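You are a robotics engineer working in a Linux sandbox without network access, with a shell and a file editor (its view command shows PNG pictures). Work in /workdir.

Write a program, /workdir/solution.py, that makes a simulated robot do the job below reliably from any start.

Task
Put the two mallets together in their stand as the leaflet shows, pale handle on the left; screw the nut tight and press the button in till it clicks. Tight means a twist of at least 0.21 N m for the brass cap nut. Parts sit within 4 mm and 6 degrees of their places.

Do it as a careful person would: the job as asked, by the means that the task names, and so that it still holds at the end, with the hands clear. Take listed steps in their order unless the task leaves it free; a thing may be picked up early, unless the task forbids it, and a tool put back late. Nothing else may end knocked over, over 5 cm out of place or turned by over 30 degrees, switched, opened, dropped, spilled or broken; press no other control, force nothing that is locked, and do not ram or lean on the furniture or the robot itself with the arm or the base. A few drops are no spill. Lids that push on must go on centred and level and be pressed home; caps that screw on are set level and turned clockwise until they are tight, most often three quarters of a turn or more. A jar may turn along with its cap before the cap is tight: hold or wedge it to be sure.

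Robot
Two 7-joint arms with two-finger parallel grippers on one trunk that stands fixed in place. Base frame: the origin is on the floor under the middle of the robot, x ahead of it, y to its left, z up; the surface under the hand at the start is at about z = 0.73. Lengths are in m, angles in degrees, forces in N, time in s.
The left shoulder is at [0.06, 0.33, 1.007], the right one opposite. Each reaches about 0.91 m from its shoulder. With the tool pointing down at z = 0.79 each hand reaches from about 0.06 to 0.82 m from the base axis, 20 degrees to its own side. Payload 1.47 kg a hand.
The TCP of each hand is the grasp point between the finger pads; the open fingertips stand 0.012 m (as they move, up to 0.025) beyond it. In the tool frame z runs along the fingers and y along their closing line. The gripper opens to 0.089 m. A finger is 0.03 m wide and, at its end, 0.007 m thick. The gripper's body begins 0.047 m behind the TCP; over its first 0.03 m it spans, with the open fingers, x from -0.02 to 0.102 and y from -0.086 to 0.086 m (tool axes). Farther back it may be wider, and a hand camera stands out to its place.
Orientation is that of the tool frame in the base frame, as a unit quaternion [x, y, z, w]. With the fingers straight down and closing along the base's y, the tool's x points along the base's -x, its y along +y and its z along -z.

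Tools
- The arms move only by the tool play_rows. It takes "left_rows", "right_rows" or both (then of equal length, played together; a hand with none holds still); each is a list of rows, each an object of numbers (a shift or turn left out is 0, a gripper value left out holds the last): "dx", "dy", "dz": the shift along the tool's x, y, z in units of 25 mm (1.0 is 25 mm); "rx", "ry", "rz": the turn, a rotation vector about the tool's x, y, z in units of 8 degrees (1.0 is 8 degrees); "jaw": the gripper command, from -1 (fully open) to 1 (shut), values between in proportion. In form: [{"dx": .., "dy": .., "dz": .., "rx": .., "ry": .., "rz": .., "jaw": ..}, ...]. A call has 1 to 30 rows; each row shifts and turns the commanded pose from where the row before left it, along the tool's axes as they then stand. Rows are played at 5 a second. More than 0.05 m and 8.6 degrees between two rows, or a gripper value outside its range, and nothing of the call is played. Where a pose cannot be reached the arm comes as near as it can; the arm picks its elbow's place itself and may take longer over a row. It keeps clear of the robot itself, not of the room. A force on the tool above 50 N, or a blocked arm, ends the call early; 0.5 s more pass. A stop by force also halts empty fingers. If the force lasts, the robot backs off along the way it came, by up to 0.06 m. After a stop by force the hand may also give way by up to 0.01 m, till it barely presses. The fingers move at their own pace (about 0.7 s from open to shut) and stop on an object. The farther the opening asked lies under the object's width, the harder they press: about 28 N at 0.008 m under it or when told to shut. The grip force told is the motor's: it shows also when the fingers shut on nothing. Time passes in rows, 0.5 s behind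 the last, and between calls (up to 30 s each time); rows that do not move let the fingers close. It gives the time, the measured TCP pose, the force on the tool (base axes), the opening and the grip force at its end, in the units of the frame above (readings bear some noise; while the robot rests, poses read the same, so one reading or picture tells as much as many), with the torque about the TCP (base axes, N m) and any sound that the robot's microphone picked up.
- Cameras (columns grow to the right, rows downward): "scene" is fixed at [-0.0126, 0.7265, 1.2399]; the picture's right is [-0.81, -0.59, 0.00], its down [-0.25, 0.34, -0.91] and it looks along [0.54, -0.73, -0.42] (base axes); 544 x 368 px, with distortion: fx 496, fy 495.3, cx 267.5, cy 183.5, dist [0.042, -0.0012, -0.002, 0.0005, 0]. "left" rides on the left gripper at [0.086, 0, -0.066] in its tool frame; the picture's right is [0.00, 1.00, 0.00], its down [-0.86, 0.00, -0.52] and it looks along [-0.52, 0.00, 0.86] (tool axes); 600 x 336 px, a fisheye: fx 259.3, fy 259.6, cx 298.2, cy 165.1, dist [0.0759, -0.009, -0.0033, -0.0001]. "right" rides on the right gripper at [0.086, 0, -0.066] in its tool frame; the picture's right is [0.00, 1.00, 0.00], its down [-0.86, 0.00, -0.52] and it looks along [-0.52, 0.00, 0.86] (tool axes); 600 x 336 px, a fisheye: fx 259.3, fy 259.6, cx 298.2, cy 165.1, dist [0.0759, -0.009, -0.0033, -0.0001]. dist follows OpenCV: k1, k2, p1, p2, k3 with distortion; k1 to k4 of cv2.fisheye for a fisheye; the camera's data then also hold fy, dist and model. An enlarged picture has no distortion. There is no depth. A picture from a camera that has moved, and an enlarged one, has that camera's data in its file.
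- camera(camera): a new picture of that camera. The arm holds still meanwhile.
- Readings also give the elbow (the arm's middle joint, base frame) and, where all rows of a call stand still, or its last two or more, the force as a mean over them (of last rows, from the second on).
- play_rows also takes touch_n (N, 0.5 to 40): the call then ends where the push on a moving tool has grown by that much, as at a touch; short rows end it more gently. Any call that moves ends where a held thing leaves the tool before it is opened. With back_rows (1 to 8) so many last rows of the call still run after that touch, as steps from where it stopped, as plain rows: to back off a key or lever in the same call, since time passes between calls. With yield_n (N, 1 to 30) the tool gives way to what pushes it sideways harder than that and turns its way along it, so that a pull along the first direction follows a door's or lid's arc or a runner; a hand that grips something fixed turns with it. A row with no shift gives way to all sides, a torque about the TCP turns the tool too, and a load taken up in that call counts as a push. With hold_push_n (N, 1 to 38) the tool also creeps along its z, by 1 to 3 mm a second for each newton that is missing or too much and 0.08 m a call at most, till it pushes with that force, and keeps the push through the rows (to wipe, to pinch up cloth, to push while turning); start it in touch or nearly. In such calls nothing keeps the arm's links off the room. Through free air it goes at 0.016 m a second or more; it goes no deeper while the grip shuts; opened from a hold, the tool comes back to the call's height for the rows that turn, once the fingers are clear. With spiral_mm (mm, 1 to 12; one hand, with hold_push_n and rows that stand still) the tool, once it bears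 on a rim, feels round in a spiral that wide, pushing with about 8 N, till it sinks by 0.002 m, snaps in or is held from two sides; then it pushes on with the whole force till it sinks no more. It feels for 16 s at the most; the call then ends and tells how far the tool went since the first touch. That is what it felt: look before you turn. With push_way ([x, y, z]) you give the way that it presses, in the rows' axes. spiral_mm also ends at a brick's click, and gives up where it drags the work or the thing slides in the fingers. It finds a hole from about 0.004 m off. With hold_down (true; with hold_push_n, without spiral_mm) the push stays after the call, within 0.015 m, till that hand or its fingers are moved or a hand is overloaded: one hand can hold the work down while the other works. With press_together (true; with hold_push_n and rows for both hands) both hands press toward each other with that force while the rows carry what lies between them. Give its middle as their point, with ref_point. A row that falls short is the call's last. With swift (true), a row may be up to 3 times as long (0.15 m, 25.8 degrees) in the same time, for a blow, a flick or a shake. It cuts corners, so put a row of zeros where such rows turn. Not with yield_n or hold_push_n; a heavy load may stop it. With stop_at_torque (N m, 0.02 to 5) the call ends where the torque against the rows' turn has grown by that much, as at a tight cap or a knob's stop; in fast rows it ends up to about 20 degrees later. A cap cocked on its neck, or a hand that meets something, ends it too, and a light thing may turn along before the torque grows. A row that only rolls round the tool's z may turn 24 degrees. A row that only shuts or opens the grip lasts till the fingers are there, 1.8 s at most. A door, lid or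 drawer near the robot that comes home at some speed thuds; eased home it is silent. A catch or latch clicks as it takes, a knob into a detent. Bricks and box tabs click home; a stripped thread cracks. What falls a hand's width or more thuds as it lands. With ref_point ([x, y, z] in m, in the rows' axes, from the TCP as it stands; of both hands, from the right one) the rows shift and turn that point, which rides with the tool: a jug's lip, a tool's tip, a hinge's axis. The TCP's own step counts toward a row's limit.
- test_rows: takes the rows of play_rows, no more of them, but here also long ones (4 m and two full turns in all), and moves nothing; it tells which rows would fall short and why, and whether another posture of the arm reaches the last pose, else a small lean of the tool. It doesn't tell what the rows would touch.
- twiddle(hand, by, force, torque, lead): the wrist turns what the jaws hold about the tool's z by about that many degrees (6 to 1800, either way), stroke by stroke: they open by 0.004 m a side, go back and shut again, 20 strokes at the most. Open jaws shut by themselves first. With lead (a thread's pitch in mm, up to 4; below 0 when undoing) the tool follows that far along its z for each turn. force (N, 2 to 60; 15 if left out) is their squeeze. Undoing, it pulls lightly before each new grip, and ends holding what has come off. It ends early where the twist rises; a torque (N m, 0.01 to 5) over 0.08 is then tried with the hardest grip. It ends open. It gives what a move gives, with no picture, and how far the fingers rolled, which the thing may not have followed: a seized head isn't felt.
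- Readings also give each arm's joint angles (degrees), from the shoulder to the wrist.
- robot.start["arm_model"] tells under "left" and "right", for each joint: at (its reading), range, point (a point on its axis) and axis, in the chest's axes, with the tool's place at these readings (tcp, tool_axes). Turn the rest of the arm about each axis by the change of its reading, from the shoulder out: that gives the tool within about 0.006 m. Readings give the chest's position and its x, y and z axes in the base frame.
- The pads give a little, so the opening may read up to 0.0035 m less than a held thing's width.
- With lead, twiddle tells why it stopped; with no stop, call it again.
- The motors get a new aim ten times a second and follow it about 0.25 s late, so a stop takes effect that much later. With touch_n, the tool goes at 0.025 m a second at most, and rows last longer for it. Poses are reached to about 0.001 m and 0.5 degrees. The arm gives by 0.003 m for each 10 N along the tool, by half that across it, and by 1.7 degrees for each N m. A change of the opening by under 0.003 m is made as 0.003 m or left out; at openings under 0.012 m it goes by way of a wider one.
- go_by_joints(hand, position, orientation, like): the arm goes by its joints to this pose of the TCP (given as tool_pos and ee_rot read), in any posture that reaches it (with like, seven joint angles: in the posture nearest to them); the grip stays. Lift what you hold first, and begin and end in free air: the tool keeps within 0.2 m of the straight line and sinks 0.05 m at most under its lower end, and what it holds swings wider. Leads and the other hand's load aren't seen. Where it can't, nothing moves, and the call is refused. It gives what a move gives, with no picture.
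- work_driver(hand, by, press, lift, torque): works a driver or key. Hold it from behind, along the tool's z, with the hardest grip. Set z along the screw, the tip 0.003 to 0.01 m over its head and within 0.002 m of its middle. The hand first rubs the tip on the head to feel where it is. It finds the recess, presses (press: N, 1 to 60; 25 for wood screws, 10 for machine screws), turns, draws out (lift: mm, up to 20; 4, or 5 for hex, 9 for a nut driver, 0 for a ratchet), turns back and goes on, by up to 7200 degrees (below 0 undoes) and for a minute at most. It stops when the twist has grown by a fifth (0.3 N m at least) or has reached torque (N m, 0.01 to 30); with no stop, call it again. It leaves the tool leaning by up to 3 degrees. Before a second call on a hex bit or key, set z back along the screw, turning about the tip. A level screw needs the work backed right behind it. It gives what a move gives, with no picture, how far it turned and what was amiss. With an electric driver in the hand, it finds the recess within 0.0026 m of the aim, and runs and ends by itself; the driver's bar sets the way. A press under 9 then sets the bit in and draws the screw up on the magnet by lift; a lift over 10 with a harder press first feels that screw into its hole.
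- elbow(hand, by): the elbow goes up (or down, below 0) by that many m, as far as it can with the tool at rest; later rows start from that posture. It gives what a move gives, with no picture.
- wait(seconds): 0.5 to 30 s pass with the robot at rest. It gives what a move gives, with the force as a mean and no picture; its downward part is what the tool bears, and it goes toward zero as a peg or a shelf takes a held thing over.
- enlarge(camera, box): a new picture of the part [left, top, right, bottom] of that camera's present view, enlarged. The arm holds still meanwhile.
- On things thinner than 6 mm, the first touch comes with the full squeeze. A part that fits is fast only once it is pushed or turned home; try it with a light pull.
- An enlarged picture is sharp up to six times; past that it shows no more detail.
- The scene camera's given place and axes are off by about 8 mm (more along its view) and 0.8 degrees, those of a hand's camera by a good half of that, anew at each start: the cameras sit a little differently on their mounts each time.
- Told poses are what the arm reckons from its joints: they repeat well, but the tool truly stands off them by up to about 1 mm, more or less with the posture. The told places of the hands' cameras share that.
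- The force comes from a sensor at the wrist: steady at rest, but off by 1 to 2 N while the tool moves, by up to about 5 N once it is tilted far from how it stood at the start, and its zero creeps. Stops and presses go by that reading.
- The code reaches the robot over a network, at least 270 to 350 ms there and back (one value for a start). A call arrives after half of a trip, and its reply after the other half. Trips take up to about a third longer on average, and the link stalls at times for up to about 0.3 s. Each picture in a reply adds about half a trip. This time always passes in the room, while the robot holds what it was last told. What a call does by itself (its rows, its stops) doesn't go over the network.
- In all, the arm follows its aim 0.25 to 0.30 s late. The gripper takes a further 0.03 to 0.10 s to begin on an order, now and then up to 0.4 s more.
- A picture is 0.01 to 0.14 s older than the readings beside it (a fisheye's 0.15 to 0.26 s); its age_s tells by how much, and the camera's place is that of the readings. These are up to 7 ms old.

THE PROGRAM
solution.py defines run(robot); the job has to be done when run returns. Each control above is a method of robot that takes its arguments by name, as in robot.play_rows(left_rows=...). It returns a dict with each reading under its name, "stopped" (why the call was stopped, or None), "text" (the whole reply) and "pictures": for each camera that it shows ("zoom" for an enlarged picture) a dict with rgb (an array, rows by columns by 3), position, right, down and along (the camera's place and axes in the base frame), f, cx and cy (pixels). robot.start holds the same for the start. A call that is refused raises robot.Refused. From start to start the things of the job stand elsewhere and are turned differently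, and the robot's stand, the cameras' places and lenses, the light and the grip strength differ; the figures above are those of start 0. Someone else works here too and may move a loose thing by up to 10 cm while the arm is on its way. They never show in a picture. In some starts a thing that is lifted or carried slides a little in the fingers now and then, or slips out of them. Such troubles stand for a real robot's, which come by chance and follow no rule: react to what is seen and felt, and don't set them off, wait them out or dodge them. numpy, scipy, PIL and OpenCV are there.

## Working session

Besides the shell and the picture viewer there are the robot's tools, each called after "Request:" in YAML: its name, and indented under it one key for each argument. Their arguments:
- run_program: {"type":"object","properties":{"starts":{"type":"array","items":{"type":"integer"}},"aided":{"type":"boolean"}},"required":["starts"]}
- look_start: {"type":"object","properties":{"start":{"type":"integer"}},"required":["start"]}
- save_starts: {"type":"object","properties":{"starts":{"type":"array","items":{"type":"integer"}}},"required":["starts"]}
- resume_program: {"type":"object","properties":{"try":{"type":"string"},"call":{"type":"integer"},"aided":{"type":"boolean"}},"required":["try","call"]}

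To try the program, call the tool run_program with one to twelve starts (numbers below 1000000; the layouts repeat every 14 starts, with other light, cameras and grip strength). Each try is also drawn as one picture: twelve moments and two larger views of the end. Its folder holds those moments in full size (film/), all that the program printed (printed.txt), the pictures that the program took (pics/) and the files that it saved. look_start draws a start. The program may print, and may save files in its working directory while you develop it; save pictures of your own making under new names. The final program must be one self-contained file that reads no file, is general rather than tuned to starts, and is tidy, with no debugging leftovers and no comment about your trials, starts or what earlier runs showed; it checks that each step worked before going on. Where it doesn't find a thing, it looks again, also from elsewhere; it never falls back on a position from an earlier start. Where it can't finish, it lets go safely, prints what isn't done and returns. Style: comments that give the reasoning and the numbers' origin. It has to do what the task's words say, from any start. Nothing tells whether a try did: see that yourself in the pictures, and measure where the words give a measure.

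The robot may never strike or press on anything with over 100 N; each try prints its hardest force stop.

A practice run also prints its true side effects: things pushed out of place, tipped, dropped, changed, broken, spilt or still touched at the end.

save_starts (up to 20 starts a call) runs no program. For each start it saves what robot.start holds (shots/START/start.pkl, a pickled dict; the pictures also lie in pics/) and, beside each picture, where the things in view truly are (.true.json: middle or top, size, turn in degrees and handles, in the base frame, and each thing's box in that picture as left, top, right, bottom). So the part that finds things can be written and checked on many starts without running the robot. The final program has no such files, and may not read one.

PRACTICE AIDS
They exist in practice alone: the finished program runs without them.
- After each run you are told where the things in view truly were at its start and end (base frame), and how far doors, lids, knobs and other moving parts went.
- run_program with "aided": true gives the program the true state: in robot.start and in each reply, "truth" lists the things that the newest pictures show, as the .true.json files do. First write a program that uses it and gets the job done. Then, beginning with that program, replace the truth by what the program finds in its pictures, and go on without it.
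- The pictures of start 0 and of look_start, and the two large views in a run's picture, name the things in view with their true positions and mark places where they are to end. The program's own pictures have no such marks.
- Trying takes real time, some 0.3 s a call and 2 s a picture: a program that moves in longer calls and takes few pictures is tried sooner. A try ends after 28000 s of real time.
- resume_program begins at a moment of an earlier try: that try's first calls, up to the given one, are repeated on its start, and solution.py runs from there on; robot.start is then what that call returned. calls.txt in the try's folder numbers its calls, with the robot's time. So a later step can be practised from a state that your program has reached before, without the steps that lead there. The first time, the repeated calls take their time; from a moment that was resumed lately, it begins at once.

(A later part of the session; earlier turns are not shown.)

```bash
cd /workdir; cat dev/p40_arm.py
```

```text
# ---------------------------------------------------------------------------
# The arms
# ---------------------------------------------------------------------------
class Setback(Exception):
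    """A step did not go as planned; the message tells what was seen or felt."""


class Chain:
    """An arm's kinematics, from the model that the robot gives. Joint angles are in radians."""

    def __init__(self, start, side):
        model, chest = start["arm_model"][side], shift(start["chest position"])
        chest[:3, :3] = Rotation.from_matrix(np.transpose(start["chest axes"])).as_matrix()
        self.at, (self.low, self.high) = np.radians(model["at"]), np.radians(model["range"]).T
        self.points, self.axes = apply(chest, model["point"]), unit(model["axis"]) @ chest[:3, :3].T
        self.tool = chest @ shift(model["tcp"])
        self.tool[:3, :3] = chest[:3, :3] @ Rotation.from_matrix(np.transpose(model["tool_axes"])).as_matrix()
        # The elbow is straight at 23 degrees; the arm itself stops short of that, so stay 15 degrees off.
        self.low[3] = np.radians(38)
        self.low[[4, 5, 6]] += np.radians(8)
        self.high[[3, 4, 5, 6]] -= np.radians(8)
        # First guesses for the inverse: postures with the elbow up and the hand over the table.
        guesses = np.radians(np.random.default_rng(0).uniform(
            (-80, -60, 0, 40, -165, -85, -165), (80, 80, 0, 170, 165, 165, 165), (150000, 7)))
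        poses = self.forward(guesses)[0]
        useful = (poses[:, 0, 3] > 0.3) & (np.abs(poses[:, 2, 3] - TABLE - 0.2) < 0.25) & (poses[:, 2, 2] < 0.2)
        self.guesses, self.tree = guesses[useful], cKDTree(self.key(poses[useful]))

    @staticmethod
    def key(poses):
        return np.c_[poses[:, :3, 3], 0.15 * poses[:, :3, 0], 0.25 * poses[:, :3, 2]]

    def forward(self, q):
        """For a stack of postures: the tool poses, and a point on each joint's axis with that axis."""
        R, t, points, axes = np.eye(3), np.zeros(3), [], []
        for j in range(7):
            points.append(np.broadcast_to(R @ self.points[j] + t, (len(q), 3)))
            axes.append(np.broadcast_to(R @ self.axes[j], (len(q), 3)))
            K, a = np.cross(np.eye(3), self.axes[j]), (q[:, j] - self.at[j])[:, None, None]
            R = R @ (np.eye(3) + np.sin(a) * K + (1 - np.cos(a)) * (K @ K))
            t = points[-1] - R @ self.points[j]
        T = np.tile(np.eye(4), (len(q), 1, 1))
        T[:, :3, :3], T[:, :3, 3] = R, t
        return T @ self.tool, np.stack(points, 1), np.stack(axes, 1)

    def solve(self, poses, q, rounds=24):
        """Postures near q for a stack of poses (damped least squares), and which of them get there."""
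        for i in range(rounds):
            T, points, axes = self.forward(q)
            twist = Rotation.from_matrix(poses[:, :3, :3] @ T[:, :3, :3].transpose(0, 2, 1)).as_rotvec()
            error = np.c_[poses[:, :3, 3] - T[:, :3, 3], 0.3 * twist]
            J = np.concatenate([np.cross(axes, T[:, None, :3, 3] - points), 0.3 * axes], 2)
            # The spare freedom is spent on keeping the elbow up.
            drift = -0.4 * q * np.eye(7)[2] * (i < rounds - 6)
            wanted = error - (drift[:, None] @ J)[:, 0]
            move = drift + (J @ np.linalg.solve(J.transpose(0, 2, 1) @ J + 2e-4 * np.eye(6), wanted[..., None]))[..., 0]
            q = np.clip(q + move / np.maximum(1, np.abs(move).max(1, keepdims=True) / 0.35), self.low, self.high)
        return q, np.linalg.norm(error, axis=1) < 0.7 * MM

    def strain(self, q):
        """How ill a posture lends itself to straight moves: near a stop, stretched, or with the wrist in line."""
        stop = np.degrees(np.minimum(q - self.low, self.high - q))
        return np.exp(-stop / 10).sum(1) + 0.7 * np.exp(-(np.degrees(q[:, 5]) / 14) ** 2) + 0.3 * np.abs(q[:, 2])

    def links(self, q):
        """Balls (centres and radii) that cover the arm from the shoulder to the flange."""
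        T, points, _ = self.forward(q)
        line = np.stack([points[:, 1], points[:, 3], points[:, 5], apply(T, [-0.247 * Z])[:, 0], apply(T, [-0.19 * Z])[:, 0]], 1)
        balls = [(line[:, i] + s * (line[:, i + 1] - line[:, i]), radius)
                 for i, (count, radius) in enumerate(((4, 0.08), (8, 0.07), (3, 0.058), (3, 0.048)))
                 for s in np.linspace(0, 1, count)]
        return np.stack([b[0] for b in balls], 1), np.array([b[1] for b in balls])


class Arm:
    def __init__(self, robot, side, readings, bench):
        self.robot, self.side, self.readings, self.bench = robot, side, readings, bench
        self.chain = Chain(robot.start, side)
        self.camera = Camera(robot.start["pictures"][side], self.pose)
        self.outward = 1 if side == "left" else -1
        self.other = self.load = self.load_pose = None      # load_pose is in the tool frame

    # --- readings
    def call(self, control, **arguments):
        reply = getattr(self.robot, control)(**arguments)
        self.readings.update({k: v for k, v in reply.items() if k.startswith(("left_", "right_"))})
        return reply

    def reading(self, name):
        return self.readings[f"{self.side}_{name}"]

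    @property
    def pose(self):
        T = shift(self.reading("tool_pos"))
        T[:3, :3] = Rotation.from_quat(self.reading("ee_rot")).as_matrix()
        return T

    @property
    def q(self):
        return np.radians(self.reading("joint angles"))

    @property
    def gap(self):
        return self.reading("finger_gap")

    def photo(self, points=None):
        """An enlarged picture of these points; without points, of the widest square."""
        size = self.camera.lens.size
        low, high = (size - size[1]) / 2, (size + size[1]) / 2
        if points is not None:
            pixels = self.camera.lens.project(apply(inv(self.pose @ self.camera.seat @ self.camera.mount), points))
            middle = np.clip((pixels.min(0) + pixels.max(0)) / 2, 50, size - 50)
            half = np.clip(np.ptp(pixels, axis=0).max() / 2 + 8, 50, size[1] / 2)
            low, high = np.maximum(middle - half, 0), np.minimum(middle + half, size)
        reply = self.robot.enlarge(camera=self.side, box=[int(v) for v in (*low, *high)])
        return View(reply["pictures"]["zoom"], self.camera, self.pose, self.gap)

    # --- plain moves
    def play(self, rows, **options):
        return self.call("play_rows", **{f"{self.side}_rows": rows}, **options)

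    def slide(self, target, step=20 * MM, **options):
        """A straight move from the pose that is read now."""
        start = self.pose
        far, degrees = norm(target[:3, 3] - start[:3, 3]), norm(rotvec(inv(start) @ target))
        count = max(1, int(np.ceil(max(far / step, degrees / 6))))
        way = [blend(start, target, i / count) for i in range(count + 1)]
        # Rows count in 25 mm and 8 degrees.
        rows = [dict(zip(("dx", "dy", "dz", "rx", "ry", "rz"), map(float, np.r_[T[:3, 3] / 0.025, rotvec(T) / 8])))
                for T in (inv(a) @ b for a, b in zip(way, way[1:]))]
        for i in range(0, count, 30):
            reply = self.play(rows[i:i + 30], **options)
            if reply["stopped"]:
                break
        return reply

    def settle(self, target, point):
        """Correct until `point` (tool frame) is within 0.5 mm of its aim; a move alone scatters by 1 mm."""
        for _ in range(4):
            if norm(apply(self.pose, point) - apply(target, point)) < 0.5 * MM:
                break
            self.slide(target)

    def grip(self, gap):
        self.play([{"jaw": float(np.clip(1 - 2 * gap / FULL_GAP, -1, 1))}])

    def press(self, newtons, rows, **options):
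        """Push straight down with that force for so many rows."""
        down = self.pose[:3, :3].T @ -Z
        return self.play([{}] * rows, hold_push_n=newtons, push_way=[float(v) for v in down], **options)

    # --- room
    def hand_room(self, poses, gap, load=None, spare=0.0, ignore=()):
        """Room (see Bench.room) around the hand at each pose; `load` is points that ride with it."""
        fingers, palm = Shape(*finger_bodies(gap)).skin(9 * MM), Shape(*palm_bodies()).skin(18 * MM)
        points = np.vstack([fingers, palm] + ([] if load is None else [load]))
        radii = np.zeros(len(points))
        radii[len(fingers):len(fingers) + len(palm)] = 4 * MM
        spare = np.broadcast_to(spare, len(poses))[:, None]
        return np.concatenate([self.bench.room(apply(poses[i:i + 100], points), radii + spare[i:i + 100], ignore)
                               for i in range(0, len(poses), 100)])

    def balls(self, q):
        """Balls that cover the arm, the gripper and the camera."""
        centres, radii = self.chain.links(q)
        hand = np.array([(0, 0, 5), (0, 35, -45), (0, -35, -45), (0, 0, -100), (0, 0, -150), (92, 0, -84)]) * MM
        return (np.concatenate([centres, apply(self.chain.forward(q)[0], hand)], 1),
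                np.r_[radii, np.array([32, 42, 42, 62, 55, 30]) * MM])

    def arm_room(self, q, beside=None):
        """Room around the arm's links in each posture, with the other arm in the posture `beside`."""
        room = self.bench.room(*self.chain.links(q))
        if beside is not None:
            (mine, radii), (theirs, their_radii) = self.balls(q), self.other.balls(beside[None])
            apart = np.linalg.norm(mine[:, :, None] - theirs[0], axis=3) - radii[:, None] - their_radii
            room = np.minimum(room, apart.min((1, 2)) / (30 * MM))
        return room

    def postures(self, ways, beside=None):
        """For each way (tool poses passed in straight moves): the best posture at its first pose, and a cost."""
        ways, tries = np.array(ways), 4
        q = self.chain.guesses[self.chain.tree.query(self.chain.key(ways[:, 0]), tries)[1].ravel()]
        ways, cost = np.repeat(ways, tries, 0), np.zeros(len(q))
        for k in range(ways.shape[1]):
            alive = np.flatnonzero(np.isfinite(cost))
            if not len(alive):
                break
            solved, reached = self.chain.solve(ways[alive, k], q[alive], 12 if k else 24)
            room = self.arm_room(solved, beside)
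            # A joint that has to swing far on so short a way would make the arm flip over.
            reached &= (room >= 0) & ((k == 0) | (np.abs(solved - q[alive]).max(1) < np.radians(45)))
            cost[alive] = np.where(reached, np.maximum(cost[alive], self.chain.strain(solved) + 1 - room), np.inf)
            q[alive] = solved
            if k == 0:
                first = q.copy()
        # A wrist that stays near the middle of its ranges needs no wide swings from one job to the next.
        cost = (cost + 0.12 * np.abs(first[:, [4, 6]]).sum(1)).reshape(-1, tries)
        pick = cost.argmin(1)
        return first.reshape(-1, tries, 7)[np.arange(len(pick)), pick], cost.min(1)

    # --- long moves
    def load_points(self):
        return None if self.load is None else apply(self.load_pose, self.load.shape.hull)

    def route(self, goal):
        """Postures that lead to `goal` in straight joint moves, by way of raised ones where need be."""
        start = self.q
        lifts = np.radians([(0, -up, 0, bend, 0, 0, 0) for up in (0, 8, 18, 32) for bend in (0, 15)])
        nodes = np.vstack([start, goal, start + lifts[1:], goal + lifts[1:], (start + goal) / 2 + lifts[1:],
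                           self.postures([[self.rest_pose()]])[0]])
        nodes[2:] = np.clip(nodes[2:], self.chain.low, self.chain.high)
        length = np.linalg.norm((nodes[:, None] - nodes) * (2, 2, 1, 2, 1, 1, 0.5), axis=2) + 0.4
        checked = set()

        def passable(a, b):
            q = np.linspace(a, b, int(np.abs(b - a).max() / np.radians(2)) + 2)
            poses = self.chain.forward(q)[0]
            # The hand may leave and arrive close to things, but 12 degrees on it keeps 25 mm more room.
            on = np.minimum(np.abs(q - start).max(1), np.abs(q - goal).max(1))
            free = np.minimum(self.arm_room(q, self.other.q), self.hand_room(
                poses, self.gap, self.load_points(), np.minimum(on * 0.12, 25 * MM), [self.load])) >= 0
            # What is carried stays over the table, should it slip.
            over_table = poses[:, 0, 3] > min(0.42, *self.chain.forward(nodes[:2])[0][:, 0, 3] - 0.01)
            return (free | (on < np.radians(1.5))).all() and over_table.all()

        while True:
            total, before = shortest_path(length, indices=0, return_predecessors=True)
            if not np.isfinite(total[1]):
                return None
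            path = [1]
            while path[0] != 0:
                path.insert(0, before[path[0]])
            for a, b in zip(path, path[1:]):
                if (a, b) not in checked and not passable(nodes[a], nodes[b]):
                    length[a, b] = length[b, a] = np.inf
                    break
                checked.add((a, b))
            else:
                return nodes[path]

    def travel(self, pose, posture):
        """Go to the pose by the joints, in legs so short that the robot takes each of them straight."""
        path = self.route(posture)
        if path is None:
            raise Setback(f"the {self.side} arm finds no free way")
        legs = np.vstack([np.linspace(a, b, int(np.abs((b - a)[:6]).max() / np.radians(70)) + 2)[1:]
                          for a, b in zip(path, path[1:])])
        for q, T in zip(legs, [*self.chain.forward(legs)[0][:-1], pose]):
            try:
                reply = self.call("go_by_joints", hand=self.side, position=T[:3, 3].tolist(), like=np.degrees(q).tolist(),
                                  orientation=Rotation.from_matrix(T[:3, :3]).as_quat().tolist())
            except self.robot.Refused as refusal:
                raise Setback(f"the {self.side} arm refused a move: {refusal}")
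            if reply["stopped"]:
                raise Setback(f"the {self.side} arm was stopped: {reply['stopped']}")

    def go_to_one_of(self, poses, costs):
        """Travel to the cheapest of the poses that is within reach and has room."""
        poses = np.array(poses)
        q, strain = self.postures(poses[:, None], self.other.q)
        costs = costs + strain + 0.1 * np.abs(q - self.q).sum(1)
        for i in np.argsort(costs)[:np.isfinite(costs).sum()]:
            if self.hand_room(poses[i:i + 1], self.gap, self.load_points(), 15 * MM, [self.load])[0] >= 0:
                return self.travel(poses[i], q[i])
        raise Setback(f"the {self.side} arm cannot get to where it has to look from")

    def rest_pose(self):
        """Drawn back to its own side, high, and out of the other arm's way."""
        return shift([0.36, 0.36 * self.outward, TABLE + 0.33]) @ leaning(0, 20)

    def rest(self):
        if norm(self.pose[:3, 3] - self.rest_pose()[:3, 3]) > 0.01:
            self.go_to_one_of([self.rest_pose()], 0)

    def viewpoint(self, point, distance, bearing, tilt, roll):
        """The tool pose from which the camera faces `point`, `tilt` off the vertical toward `bearing`.

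        With no roll the fingers show on the robot's side of the picture."""
        camera = turn(Z, bearing) @ turn(Y, -tilt) @ turn(X, 180) @ turn(Z, 90 + roll) @ shift(-distance * Z)
        return shift(point) @ camera @ inv(self.camera.seat)

    def bearing(self, point):
        return heading(point - self.chain.points[0])


def leaning(bearing, tilt):
    """The tool pointing `tilt` off straight down toward `bearing`, with its camera on the upper side."""
    return turn(Z, bearing) @ turn(Y, -tilt) @ turn(X, 180)
```

```bash
cd /workdir; cat dev/p50_bench.py dev/d_rec.py dev/s1.py dev/fake.py dev/lay.py
```

```text
# ---------------------------------------------------------------------------
# The things on the bench: finding them, and keeping clear of them
# ---------------------------------------------------------------------------
def resting(shape, tilt=0.0, floor=0.0):
    """The pose of a shape tipped by `tilt`, over the origin, on a floor that high above the table."""
    T = turn(Y, tilt) @ shift(-shape.middle)
    return shift((TABLE + floor - apply(T, shape.hull)[:, 2].min()) * Z) @ T


class Thing:
    """`rests` are the poses in which it is looked for. It looks the same after a turn by `period` about its z
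    (0: after any). The hand keeps `berth` off it, and likes to keep more."""

    def __init__(self, name, shape, rests, period=0, berth=2 * MM, mark=None):
        self.name, self.shape, self.rests, self.period, self.berth = name, shape, rests, period, berth
        self.mark, self.pose = mark or shape, None

    @property
    def middle(self):
        return apply(self.pose, self.shape.middle)

    def points(self):
        return apply(self.pose, self.shape.hull)

    def distance(self, points):
        return self.shape.distance(apply(inv(self.pose), points))

    def turns_matter(self, pose):
        return bool(self.period) or abs(pose[2, 2]) < 0.95


class Bench:
    # What the cameras search: the part of the table that the arms can reach.
    MIDDLE, HALF = np.array([0.64, 0.0, TABLE]), np.array([0.27, 0.58])
    CELL = 8 * MM

    def __init__(self):
        def on_block(shape):
            return [resting(shape, 0, BLOCK_TOP), resting(shape)]

        def in_cradle(shape):
            return [resting(shape, 90, 11.5 * MM), resting(shape, 90)]

        self.stand = Thing("stand", STAND, [resting(STAND)], 180)
        # The leaflet is found by its lowest 50 mm, which look alike from anywhere; it is light, so keep well off.
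        self.leaflet = Thing("leaflet", LEAFLET, [shift(TABLE * Z)], 360, 6 * MM, LEAFLET_FOOT)
        self.block = Thing("fittings block", BLOCK, [resting(BLOCK)], 180)
        self.cradle = Thing("cradle", CRADLE, [resting(CRADLE)], 180)
        self.pale = Thing("pale handle", PALE_HANDLE, in_cradle(PALE_HANDLE))
        self.brown = Thing("brown handle", BROWN_HANDLE, in_cradle(BROWN_HANDLE))
        self.cross = Thing("cross head", CROSS_HEAD, [resting(CROSS_HEAD)], 180)
        self.head = Thing("dark head", DARK_HEAD, [resting(DARK_HEAD)])
        self.ferrules = [Thing(f"{which} ferrule", FERRULE, on_block(FERRULE)) for which in ("first", "second")]
        self.nut = Thing("cap nut", NUT, on_block(NUT))
        self.button = Thing("button", BUTTON, [resting(BUTTON)])
        self.parts = [self.pale, self.brown, self.cross, self.head, *self.ferrules, self.nut, self.button]
        self.things = [self.stand, self.leaflet, self.block, self.cradle, *self.parts]
        # Until the table has been seen, anything up to 0.12 m high may be on it, and the leaflet at its back.
        cells = grid(self.MIDDLE, self.HALF, self.CELL)
        self.set_clutter(np.where(cells[..., 0] > 0.7, 0.27, 0.12))
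        self.bare = np.zeros(cells.shape[:2], bool)

    def known(self, but=()):
        return [t for t in self.things if t.pose is not None and t not in but]

    # --- room
    def set_clutter(self, heights):
        """Keep the distance to the nearest unnamed thing for each cell of the space over the table."""
        taken = np.pad(heights[..., None] > np.arange(48) * self.CELL, ((10, 10), (10, 10), (0, 0)))
        self.clutter = (ndimage.distance_transform_edt(~taken) - 0.5) * self.CELL if taken.any() else np.ones(taken.shape)
        self.corner = self.MIDDLE - np.r_[(np.array(taken.shape[:2]) - 1) / 2 * self.CELL, 0]

    def room(self, points, radii, ignore=()):
        """For each set of balls: below 0 if one comes too near to something, else up to 1 for ample room."""
        radii = np.broadcast_to(radii, points.shape[:2])
        cell = np.clip(np.round((points - self.corner) / self.CELL).astype(int), 0, np.array(self.clutter.shape) - 1)
        # Fingertips are meant to come within 1.5 mm of the table; from all else 12 mm beyond its berth is ample.
        shares = [(points[..., 2] - radii - TABLE).min(1) / (0.5 * MM) - 1]
        if "clutter" not in ignore:
            shares.append((self.clutter[tuple(np.moveaxis(cell, -1, 0))] - radii).min(1) / (12 * MM))
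        for thing in self.known(ignore):
            gap = np.sqrt(((points - thing.middle) ** 2).sum(2)) - thing.shape.radius - radii
            near = gap < thing.berth + 12 * MM
            gap[near] = thing.distance(points[near]) - radii[near]
            shares.append((gap.min(1) - thing.berth) / (12 * MM))
        worst = np.min(shares, 0)
        return np.where(worst < 0, worst, np.sqrt(np.clip(shares, 0, 1).prod(0)))

    def map_clutter(self, views):
        """Space is empty where a camera sees the table through it. What is left over, named things apart,
        is clutter; that covers whatever else lies about."""
        cells = grid(self.MIDDLE, self.HALF, self.CELL)
        levels = cells[:, :, None] + np.arange(26)[:, None] * self.CELL * Z
        empty, other = np.zeros(levels.shape[:3], bool), np.zeros(cells.shape[:2], bool)
        for view in views:
            unnamed = view.free.copy()
            for thing in self.known():
                view.paint_out(unnamed, thing.points())
            pixels = view.project(levels)
            empty |= view.sample(view.made_of("table") * view.free, pixels) > 0.5
            other |= view.sample(unnamed, pixels[:, :, 0]) > 0.99
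        self.bare = empty[..., 0]
        top = cv2.fillConvexPoly(np.zeros(other.shape, np.uint8), cv2.convexHull(np.argwhere(self.bare)[:, ::-1]), 1)
        foot = ndimage.binary_opening(other & ~self.bare & ndimage.binary_erosion(top, iterations=2), np.ones((2, 2)))
        self.set_clutter(foot * np.cumprod(~empty, 2).sum(2) * self.CELL)

    # --- finding
    def can_be_at(self, thing, pose):
        """A thing is not inside another one, and a raised one has its holder under it."""
        points = apply(pose, thing.shape.hull)
        holders = [t for t in self.known([thing]) if t in (self.block, self.cradle, self.stand)
                   and t.distance(apply(pose, thing.shape.middle) * [1, 1, 0] + (TABLE + 4 * MM) * Z) < 0]
        if points[:, 2].min() > TABLE + 4 * MM and not holders:
            return False
        # The handles lie sunk into the cradle.
        sunk = [self.cradle] if points[:, 2].min() > TABLE + 4 * MM else []
        return all(t.distance(points).min() > -4 * MM for t in self.known([thing, *sunk]))

    def examine(self, thing, views, pose, half=15 * MM):
        """Match the thing near `pose`, by colour and then by edges. Returns its pose and a mark up to 2."""
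        turning = thing.turns_matter(pose)
        score, pose = search(views, thing.mark, pose, half, np.arange(-9, 10, 3) if turning else [0])[0]
        if thing is self.cradle:
            return pose, 2 * score

        def place(v):
            return about(apply(pose, thing.mark.middle), nudge(v)) @ pose

        reach = 10 if thing is self.leaflet else 2.5
        v, support = fit(views, thing.shape, place, (reach, reach, 0.1, 0.05, 0.05, 2 if turning else 0.01), reach * MM,
                         self.known([thing]))
        return place(v), 2 * np.sqrt(max(score, 0) * support)

    def find(self, thing, views, rests=None, middle=MIDDLE, half=HALF, turns=None):
        """The likeliest pose of the thing in an area, and its mark."""
        leads = []
        for rest in rests or thing.rests:
            period = thing.period or 360 * thing.turns_matter(rest)
            leads += search(views, thing.mark, shift(middle * [1, 1, 0]) @ rest, half,
                            np.arange(0, max(period, 1), 12) if turns is None else turns, 8)
        leads = [lead for lead in sorted(leads, key=lambda lead: -lead[0]) if lead[0] > 0.15]
        found = []
        for score, pose in leads:
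            if len(found) < 4 and all(t.distance(apply(pose, thing.mark.middle)) > 0 for t in self.known([thing, self.cradle])):
                poses = [pose]
                if not thing.period and thing.turns_matter(pose):
                    # Coarsely, a lying part looks much the same either way round.
                    poses.append(about(apply(pose, thing.shape.middle), turn(Z, 180)) @ pose)
                found += [f for f in (self.examine(thing, views, T) for T in poses) if self.can_be_at(thing, f[0])]
        return max(found, key=lambda f: f[1], default=(None, 0))

    def calibrate(self, camera, views):
        """Find the camera's true place on its mount from views of the stand. Returns the stand's pose."""
        stand, marks = self.stand.pose, np.array([[0, -0.06, STAND_TOP], [0, 0.06, STAND_TOP]])
        # The mount is off by about 5 mm and 0.5 degrees, the stand stands level on the table,
        # and each told pose is off by some 0.4 mm.
        spread = np.r_[[5] * 3, [0.5] * 3, 10, 10, 0.7, 0.05, 0.05, 3, [0.4] * 3 * len(views)]

        def place(v):
            return [view.pose @ inv(view.told @ nudge(v[:6]) @ shift(v[12 + 3 * i:15 + 3 * i] * MM)) @ stand @ nudge(v[6:12])
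                    for i, view in enumerate(views)]

        seen = [view.project(apply(search([view], STAND, stand, 25 * MM, np.arange(-4, 4.1, 1))[0][1], marks)) for view in views]

        def misfit(v):
            pixels = [view.project(apply(T, marks)) - s for view, T, s in zip(views, place(v), seen)]
            return np.r_[np.ravel(pixels) / 4, v / spread]

        start = least_squares(misfit, np.zeros(len(spread)), loss="soft_l1").x
        v, support = fit(views, STAND, place, spread, 3 * MM, start=start)
        if support < 0.4:
            raise Setback("the stand's edges do not match the pictures")
        camera.mount = nudge(v[:6])
        return stand @ nudge(v[6:12])


def learn_table_hue(view):
    """The commonest hue over the work area is the table's."""
    pixels = view.project(grid(Bench.MIDDLE, Bench.HALF, 4 * MM)).reshape(-1, 2)
    hues = view.sample(view.hue(), pixels)[view.sample(view.free, pixels) > 0.99]
    # It is also the least red thing there, so climb to the peak from that side.
    hue = np.median(hues[hues[:, 0] < np.percentile(hues[:, 0], 25)], 0)
    for _ in range(5):
        hue = hues[np.linalg.norm(hues - hue, axis=1) < 0.05].mean(0)
    view.camera.table_hue = hue


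def overlook(arm, point, height=0.43):
    """A wide picture straight down on a point of the table, or as straight as the arm manages."""
    options = list(itertools.product((0, 10, 20, 30, 40), (height, height - 0.05), (-20, 0, 20)))
    arm.go_to_one_of([arm.viewpoint(point, distance, arm.bearing(point), tilt, roll) for tilt, distance, roll in options],
                     np.array([tilt / 10 + (height - distance) * 10 + abs(roll) / 50 for tilt, distance, roll in options]))
    view = arm.photo()
    if arm.camera.table_hue is None:
        learn_table_hue(view)
    return view


def circle_stand(arm, bench):
    """Pictures of the stand with the camera rolled and leaning various ways: only so do its errors show."""
    point, views = bench.stand.middle, []
    options = list(itertools.product((0.27, 0.32, 0.37), range(-75, 76, 25), range(0, 51, 10), (-30, -15, 0, 15, 30)))
    # The wrist has room for a half turn toward the arm's own side only.
    for side, tilt, roll in ((-50, 30, 0), (0, 10, 90), (50, 35, 170)):
        side, roll = side * arm.outward, roll * arm.outward
        arm.go_to_one_of(
            [arm.viewpoint(point, d, arm.bearing(point) + s, t, roll + r + s) for d, s, t, r in options],
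            np.array([(d - 0.27) * 15 + abs(s - side) / 30 + abs(t - tilt) / 15 + abs(r) / 25 for d, s, t, r in options]))
        views.append(arm.photo(bench.stand.points()))
    return views


import pickle, time
np.set_printoptions(precision=4, suppress=True, linewidth=170)
REC = []
_vi = View.__init__
def _init(self, picture, camera, tool, gap):
    _vi(self, picture, camera, tool, gap); self.n = len(REC)
    REC.append(dict(pic=picture, tool=tool, gap=gap, side=camera.side, mount=camera.mount, hue=camera.table_hue))
View.__init__ = _init
_ai = Arm.__init__
def _init2(self, robot, side, *a):
    _ai(self, robot, side, *a); self.camera.side = side
Arm.__init__ = _init2
def run(robot):
    bench, readings = Bench(), dict(robot.start)
    left, right = arms = [Arm(robot, side, readings, bench) for side in ("left", "right")]
    left.other, right.other = right, left
    out = {}
    try:
        t0=time.process_time()
        right.rest(); views = []
        views += [overlook(left, np.array([x, y, TABLE])) for x, y in ((0.57, 0.38), (0.62, 0.12))]
        bench.stand.pose, m = bench.find(bench.stand, views, turns=np.arange(-30, 31, 6)); print('stand', bench.stand.middle, m)
        bench.leaflet.pose, m = bench.find(bench.leaflet, views, turns=np.arange(-24, 25, 4)); print('leaflet', m, bench.leaflet.pose is not None and (bench.leaflet.pose[:3,3], heading(bench.leaflet.pose[:3,0])))
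        bench.set_clutter(np.full(bench.bare.shape, 0.1))
        for arm in arms:
            if arm is right: views += [overlook(right, np.array([x, y, TABLE])) for x, y in ((0.57, -0.36), (0.62, -0.1))]
            cv = circle_stand(arm, bench); arm.rest()
            T = bench.calibrate(arm.camera, cv + views[-1:]); print(arm.side, T[:3, 3], heading(T[:3, 0]), arm.camera.mount[:3, 3] * 1000, rotvec(arm.camera.mount), time.process_time()-t0, readings['left_tool_pos'])
    finally:
        pickle.dump(dict(rec=REC, start=robot.start), open('rec.pkl', 'wb'))
import pickle,numpy as np
class Stop(Exception): pass
class Fake:
    class Refused(Exception): pass
    def __init__(s,n,S):
        s.start=pickle.load(open(f'/workdir/shots/{n}/start.pkl','rb')); s.r={k:v for k,v in s.start.items() if k.startswith(('left_','right_'))}; s.log=[]; s.S=S
    def go_by_joints(s,hand,position,orientation,like):
        s.log.append((hand,np.round(position,3),np.round(like))); s.r.update({hand+'_tool_pos':position,hand+'_ee_rot':orientation,hand+'_joint angles':like}); return dict(s.r,stopped=None)
import json,numpy as np,cv2
def layout(L):
    out=[]
    for s in (L,L+14):
        for c in('scene','left','right'):
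            for t in json.load(open(f'/workdir/shots/{s}/pics/000_{c}.true.json'))['things']:
                if not any(o['name']==t['name'] and np.allclose(o['centre'],t['centre'],atol=.004) for o in out): out.append(t)
    return out
if __name__=='__main__':
    import sys; sys.path.insert(0,'/workdir'); from montage import montage
    ims=[]; names=set()
    for L in range(14):
        im=np.full((200,440,3),255,np.uint8); px=lambda p:(int((0.55-p[1])*330),int((0.95-p[0])*330))
        for t in layout(L):
            names.add((t['name'],tuple(t['size'])))
            a=np.radians(t['yaw']); s=t['size'][:2] if t['tilt']<45 else [t['size'][0],t['size'][2]]
            R=np.array([[np.cos(a),-np.sin(a)],[np.sin(a),np.cos(a)]])
            P=[px(np.array(t['centre'][:2])+R@(np.array(k)*s/2)) for k in((1,1),(1,-1),(-1,-1),(-1,1))]
            n=t['name']; col=(0,160,255) if 'brass' in n else (0,0,0) if 'dark' in n and 'segm' not in n else (255,0,0) if 'cross' in n else (0,0,255) if 'handle' in n and 'cradle' not in n else (150,150,150)
            cv2.polylines(im,[np.array(P)],True,col,1)
        cv2.putText(im,str(L),(5,15),0,.5,(0,0,0)); cv2.rectangle(im,(0,0),(439,199),(0,0,0)); ims.append(im)
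    montage(ims,'/workdir/m.png',3); print(sorted(names))
```

Request:
run_program:
  starts: [0,1,2]

```text
start 0: the program ran to its end; ended at 59 s after 30 calls; force stops 0; side effects: none; picture: runs/014_start0/film.png
truly, at the start (base frame, m): pale studded handle middle [0.548, 0.295, 0.758], turned -116.0 degrees; brass ferrule middle [0.52, -0.163, 0.757], turned -85.0 degrees; dark tapered head middle [0.509, -0.011, 0.767], turned -11.0 degrees; brown bored handle middle [0.562, 0.366, 0.758], turned -116.0 degrees; brass ferrule middle [0.525, -0.213, 0.757], turned -85.0 degrees; pale cross head middle [0.691, -0.347, 0.753], turned -173.0 degrees; brass cap nut middle [0.529, -0.26, 0.758], turned -85.0 degrees; dark wooden button middle [0.452, -0.213, 0.742], turned 68.0 degrees; fittings block middle [0.527, -0.235, 0.74], turned -85.0 degrees; handle cradle middle [0.528, 0.344, 0.741], turned -116.0 degrees; mallet leaflet middle [0.792, -0.021, 0.863], turned -96.0 degrees
truly, at the end (base frame, m): pale studded handle middle [0.548, 0.295, 0.758], turned -116.0 degrees; brass ferrule middle [0.52, -0.163, 0.757], turned -85.0 degrees; dark tapered head middle [0.509, -0.011, 0.767], turned -11.0 degrees; brown bored handle middle [0.562, 0.366, 0.758], turned -116.0 degrees; brass ferrule middle [0.525, -0.213, 0.757], turned -85.0 degrees; pale cross head middle [0.691, -0.347, 0.753], turned -173.0 degrees; brass cap nut middle [0.529, -0.26, 0.758], turned -85.0 degrees; dark wooden button middle [0.452, -0.213, 0.742], turned 68.0 degrees; handle cradle middle [0.528, 0.344, 0.741], turned -116.0 degrees; pale segment middle [0.475, -0.519, 0.741], turned -80.0 degrees; fittings block middle [0.527, -0.235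, 0.74], turned -85.0 degrees; pale segment middle [0.547, -0.519, 0.741], turned -82.0 degrees; pale segment middle [0.475, -0.597, 0.741], turned -106.0 degrees; red segment middle [0.547, -0.597, 0.741], turned -115.0 degrees
stand [0.6236 0.0675 0.7549] 1.1637115678903975
leaflet 0.9261182168781216 (array([ 0.6958, -0.0126,  0.73  ]), -5.981998727744561)
left [0.6251 0.0691 0.7299] -0.1873985820027322 [-0.9737 -2.404  -9.3268] [-0.1198 -0.0411  0.7164] 5.387529497999999 [0.3601, 0.3602, 1.0598]
right [0.6236 0.0702 0.7306] 0.39751559776452394 [ 1.0805 -3.3512 -5.5855] [ 0.3383  0.0213 -0.6075] 8.205048629 [0.36, 0.3601, 1.0596]

start 1: the program ran to its end; ended at 62 s after 29 calls; force stops 0; side effects: none; picture: runs/014_start1/film.png
truly, at the start (base frame, m): pale studded handle middle [0.589, 0.324, 0.758], turned -55.0 degrees; brass ferrule middle [0.516, -0.127, 0.757], turned -85.0 degrees; dark tapered head middle [0.444, 0.007, 0.767], turned -95.0 degrees; brown bored handle middle [0.534, 0.37, 0.758], turned -55.0 degrees; brass ferrule middle [0.52, -0.177, 0.757], turned -85.0 degrees; pale cross head middle [0.695, -0.049, 0.753], turned -75.0 degrees; brass cap nut middle [0.524, -0.224, 0.758], turned -85.0 degrees; dark wooden button middle [0.748, -0.169, 0.742], turned -90.0 degrees; fittings block middle [0.522, -0.199, 0.74], turned -85.0 degrees; handle cradle middle [0.537, 0.33, 0.741], turned -55.0 degrees
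truly, at the end (base frame, m): pale studded handle middle [0.589, 0.324, 0.758], turned -55.0 degrees; brass ferrule middle [0.516, -0.127, 0.757], turned -85.0 degrees; dark tapered head middle [0.444, 0.007, 0.767], turned -95.0 degrees; brown bored handle middle [0.534, 0.37, 0.758], turned -55.0 degrees; brass ferrule middle [0.52, -0.177, 0.757], turned -85.0 degrees; pale cross head middle [0.695, -0.049, 0.753], turned -75.0 degrees; brass cap nut middle [0.524, -0.224, 0.758], turned -85.0 degrees; dark wooden button middle [0.748, -0.169, 0.742], turned -90.0 degrees; handle cradle middle [0.537, 0.33, 0.741], turned -55.0 degrees; pale segment middle [0.475, -0.519, 0.741], turned -80.0 degrees; fittings block middle [0.522, -0.199, 0.74], turned -85.0 degrees; pale segment middle [0.547, -0.519, 0.741], turned -82.0 degrees; pale segment middle [0.475, -0.597, 0.741], turned -106.0 degrees; red segment middle [0.547, -0.597, 0.741], turned -115.0 degrees
stand [0.6193 0.0697 0.7552] 1.3935657914481112
leaflet 1.2241980610070313 (array([0.7576, 0.1618, 0.73  ]), 1.219043724721547)
left [0.6254 0.0693 0.7303] -0.1357113653842335 [-0.8382 -5.4416  2.4933] [ 0.0025  0.0407 -0.076 ] 5.441593016 [0.3597, 0.3606, 1.0598]
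right [0.624  0.0697 0.7306] 0.11059266150851876 [-3.9477 -0.8556 -2.4378] [0.4149 0.0606 0.1434] 8.019473711 [0.3601, 0.3601, 1.0599]

start 2: the program ran to its end; ended at 65 s after 31 calls; force stops 0; side effects: none; picture: runs/014_start2/film.png
truly, at the start (base frame, m): pale studded handle middle [0.67, 0.266, 0.758], turned -106.0 degrees; brass ferrule middle [0.599, -0.171, 0.757], turned -82.0 degrees; dark tapered head middle [0.612, 0.005, 0.767], turned -70.0 degrees; brown bored handle middle [0.671, 0.338, 0.758], turned -106.0 degrees; brass ferrule middle [0.606, -0.22, 0.757], turned -82.0 degrees; pale cross head middle [0.746, -0.287, 0.753], turned -54.0 degrees; brass cap nut middle [0.612, -0.267, 0.758], turned -82.0 degrees; dark wooden button middle [0.536, -0.437, 0.742], turned -2.0 degrees; fittings block middle [0.609, -0.242, 0.74], turned -82.0 degrees; handle cradle middle [0.642, 0.31, 0.741], turned -106.0 degrees
truly, at the end (base frame, m): pale studded handle middle [0.67, 0.266, 0.758], turned -106.0 degrees; brass ferrule middle [0.599, -0.171, 0.757], turned -82.0 degrees; dark tapered head middle [0.612, 0.005, 0.767], turned -70.0 degrees; brown bored handle middle [0.671, 0.338, 0.758], turned -106.0 degrees; brass ferrule middle [0.606, -0.22, 0.757], turned -82.0 degrees; pale cross head middle [0.746, -0.287, 0.753], turned -54.0 degrees; brass cap nut middle [0.612, -0.267, 0.758], turned -82.0 degrees; dark wooden button middle [0.536, -0.437, 0.742], turned -2.0 degrees; pale segment middle [0.525, -0.569, 0.741], turned -80.0 degrees; fittings block middle [0.609, -0.242, 0.74], turned -82.0 degrees; handle cradle middle [0.642, 0.31, 0.741], turned -106.0 degrees; pale segment middle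 [0.597, -0.569, 0.741], turned -82.0 degrees
stand [0.6758 0.0204 0.7552] 1.3481518032750226
leaflet 1.10296767214041 (array([0.8095, 0.0221, 0.73  ]), 3.0831820704299933)
left [0.6751 0.02   0.73  ] -0.10120158866726683 [-0.0623 -1.6264  3.0061] [-0.0708  0.0201  0.5831] 5.374368311 [0.3597, 0.3599, 1.0603]
right [0.6747 0.0205 0.7301] 0.015334428611265162 [-2.0879  2.4866 -3.2606] [-0.273  -0.0266  0.0333] 7.9676195629999995 [0.3605, 0.3593, 1.06]
```

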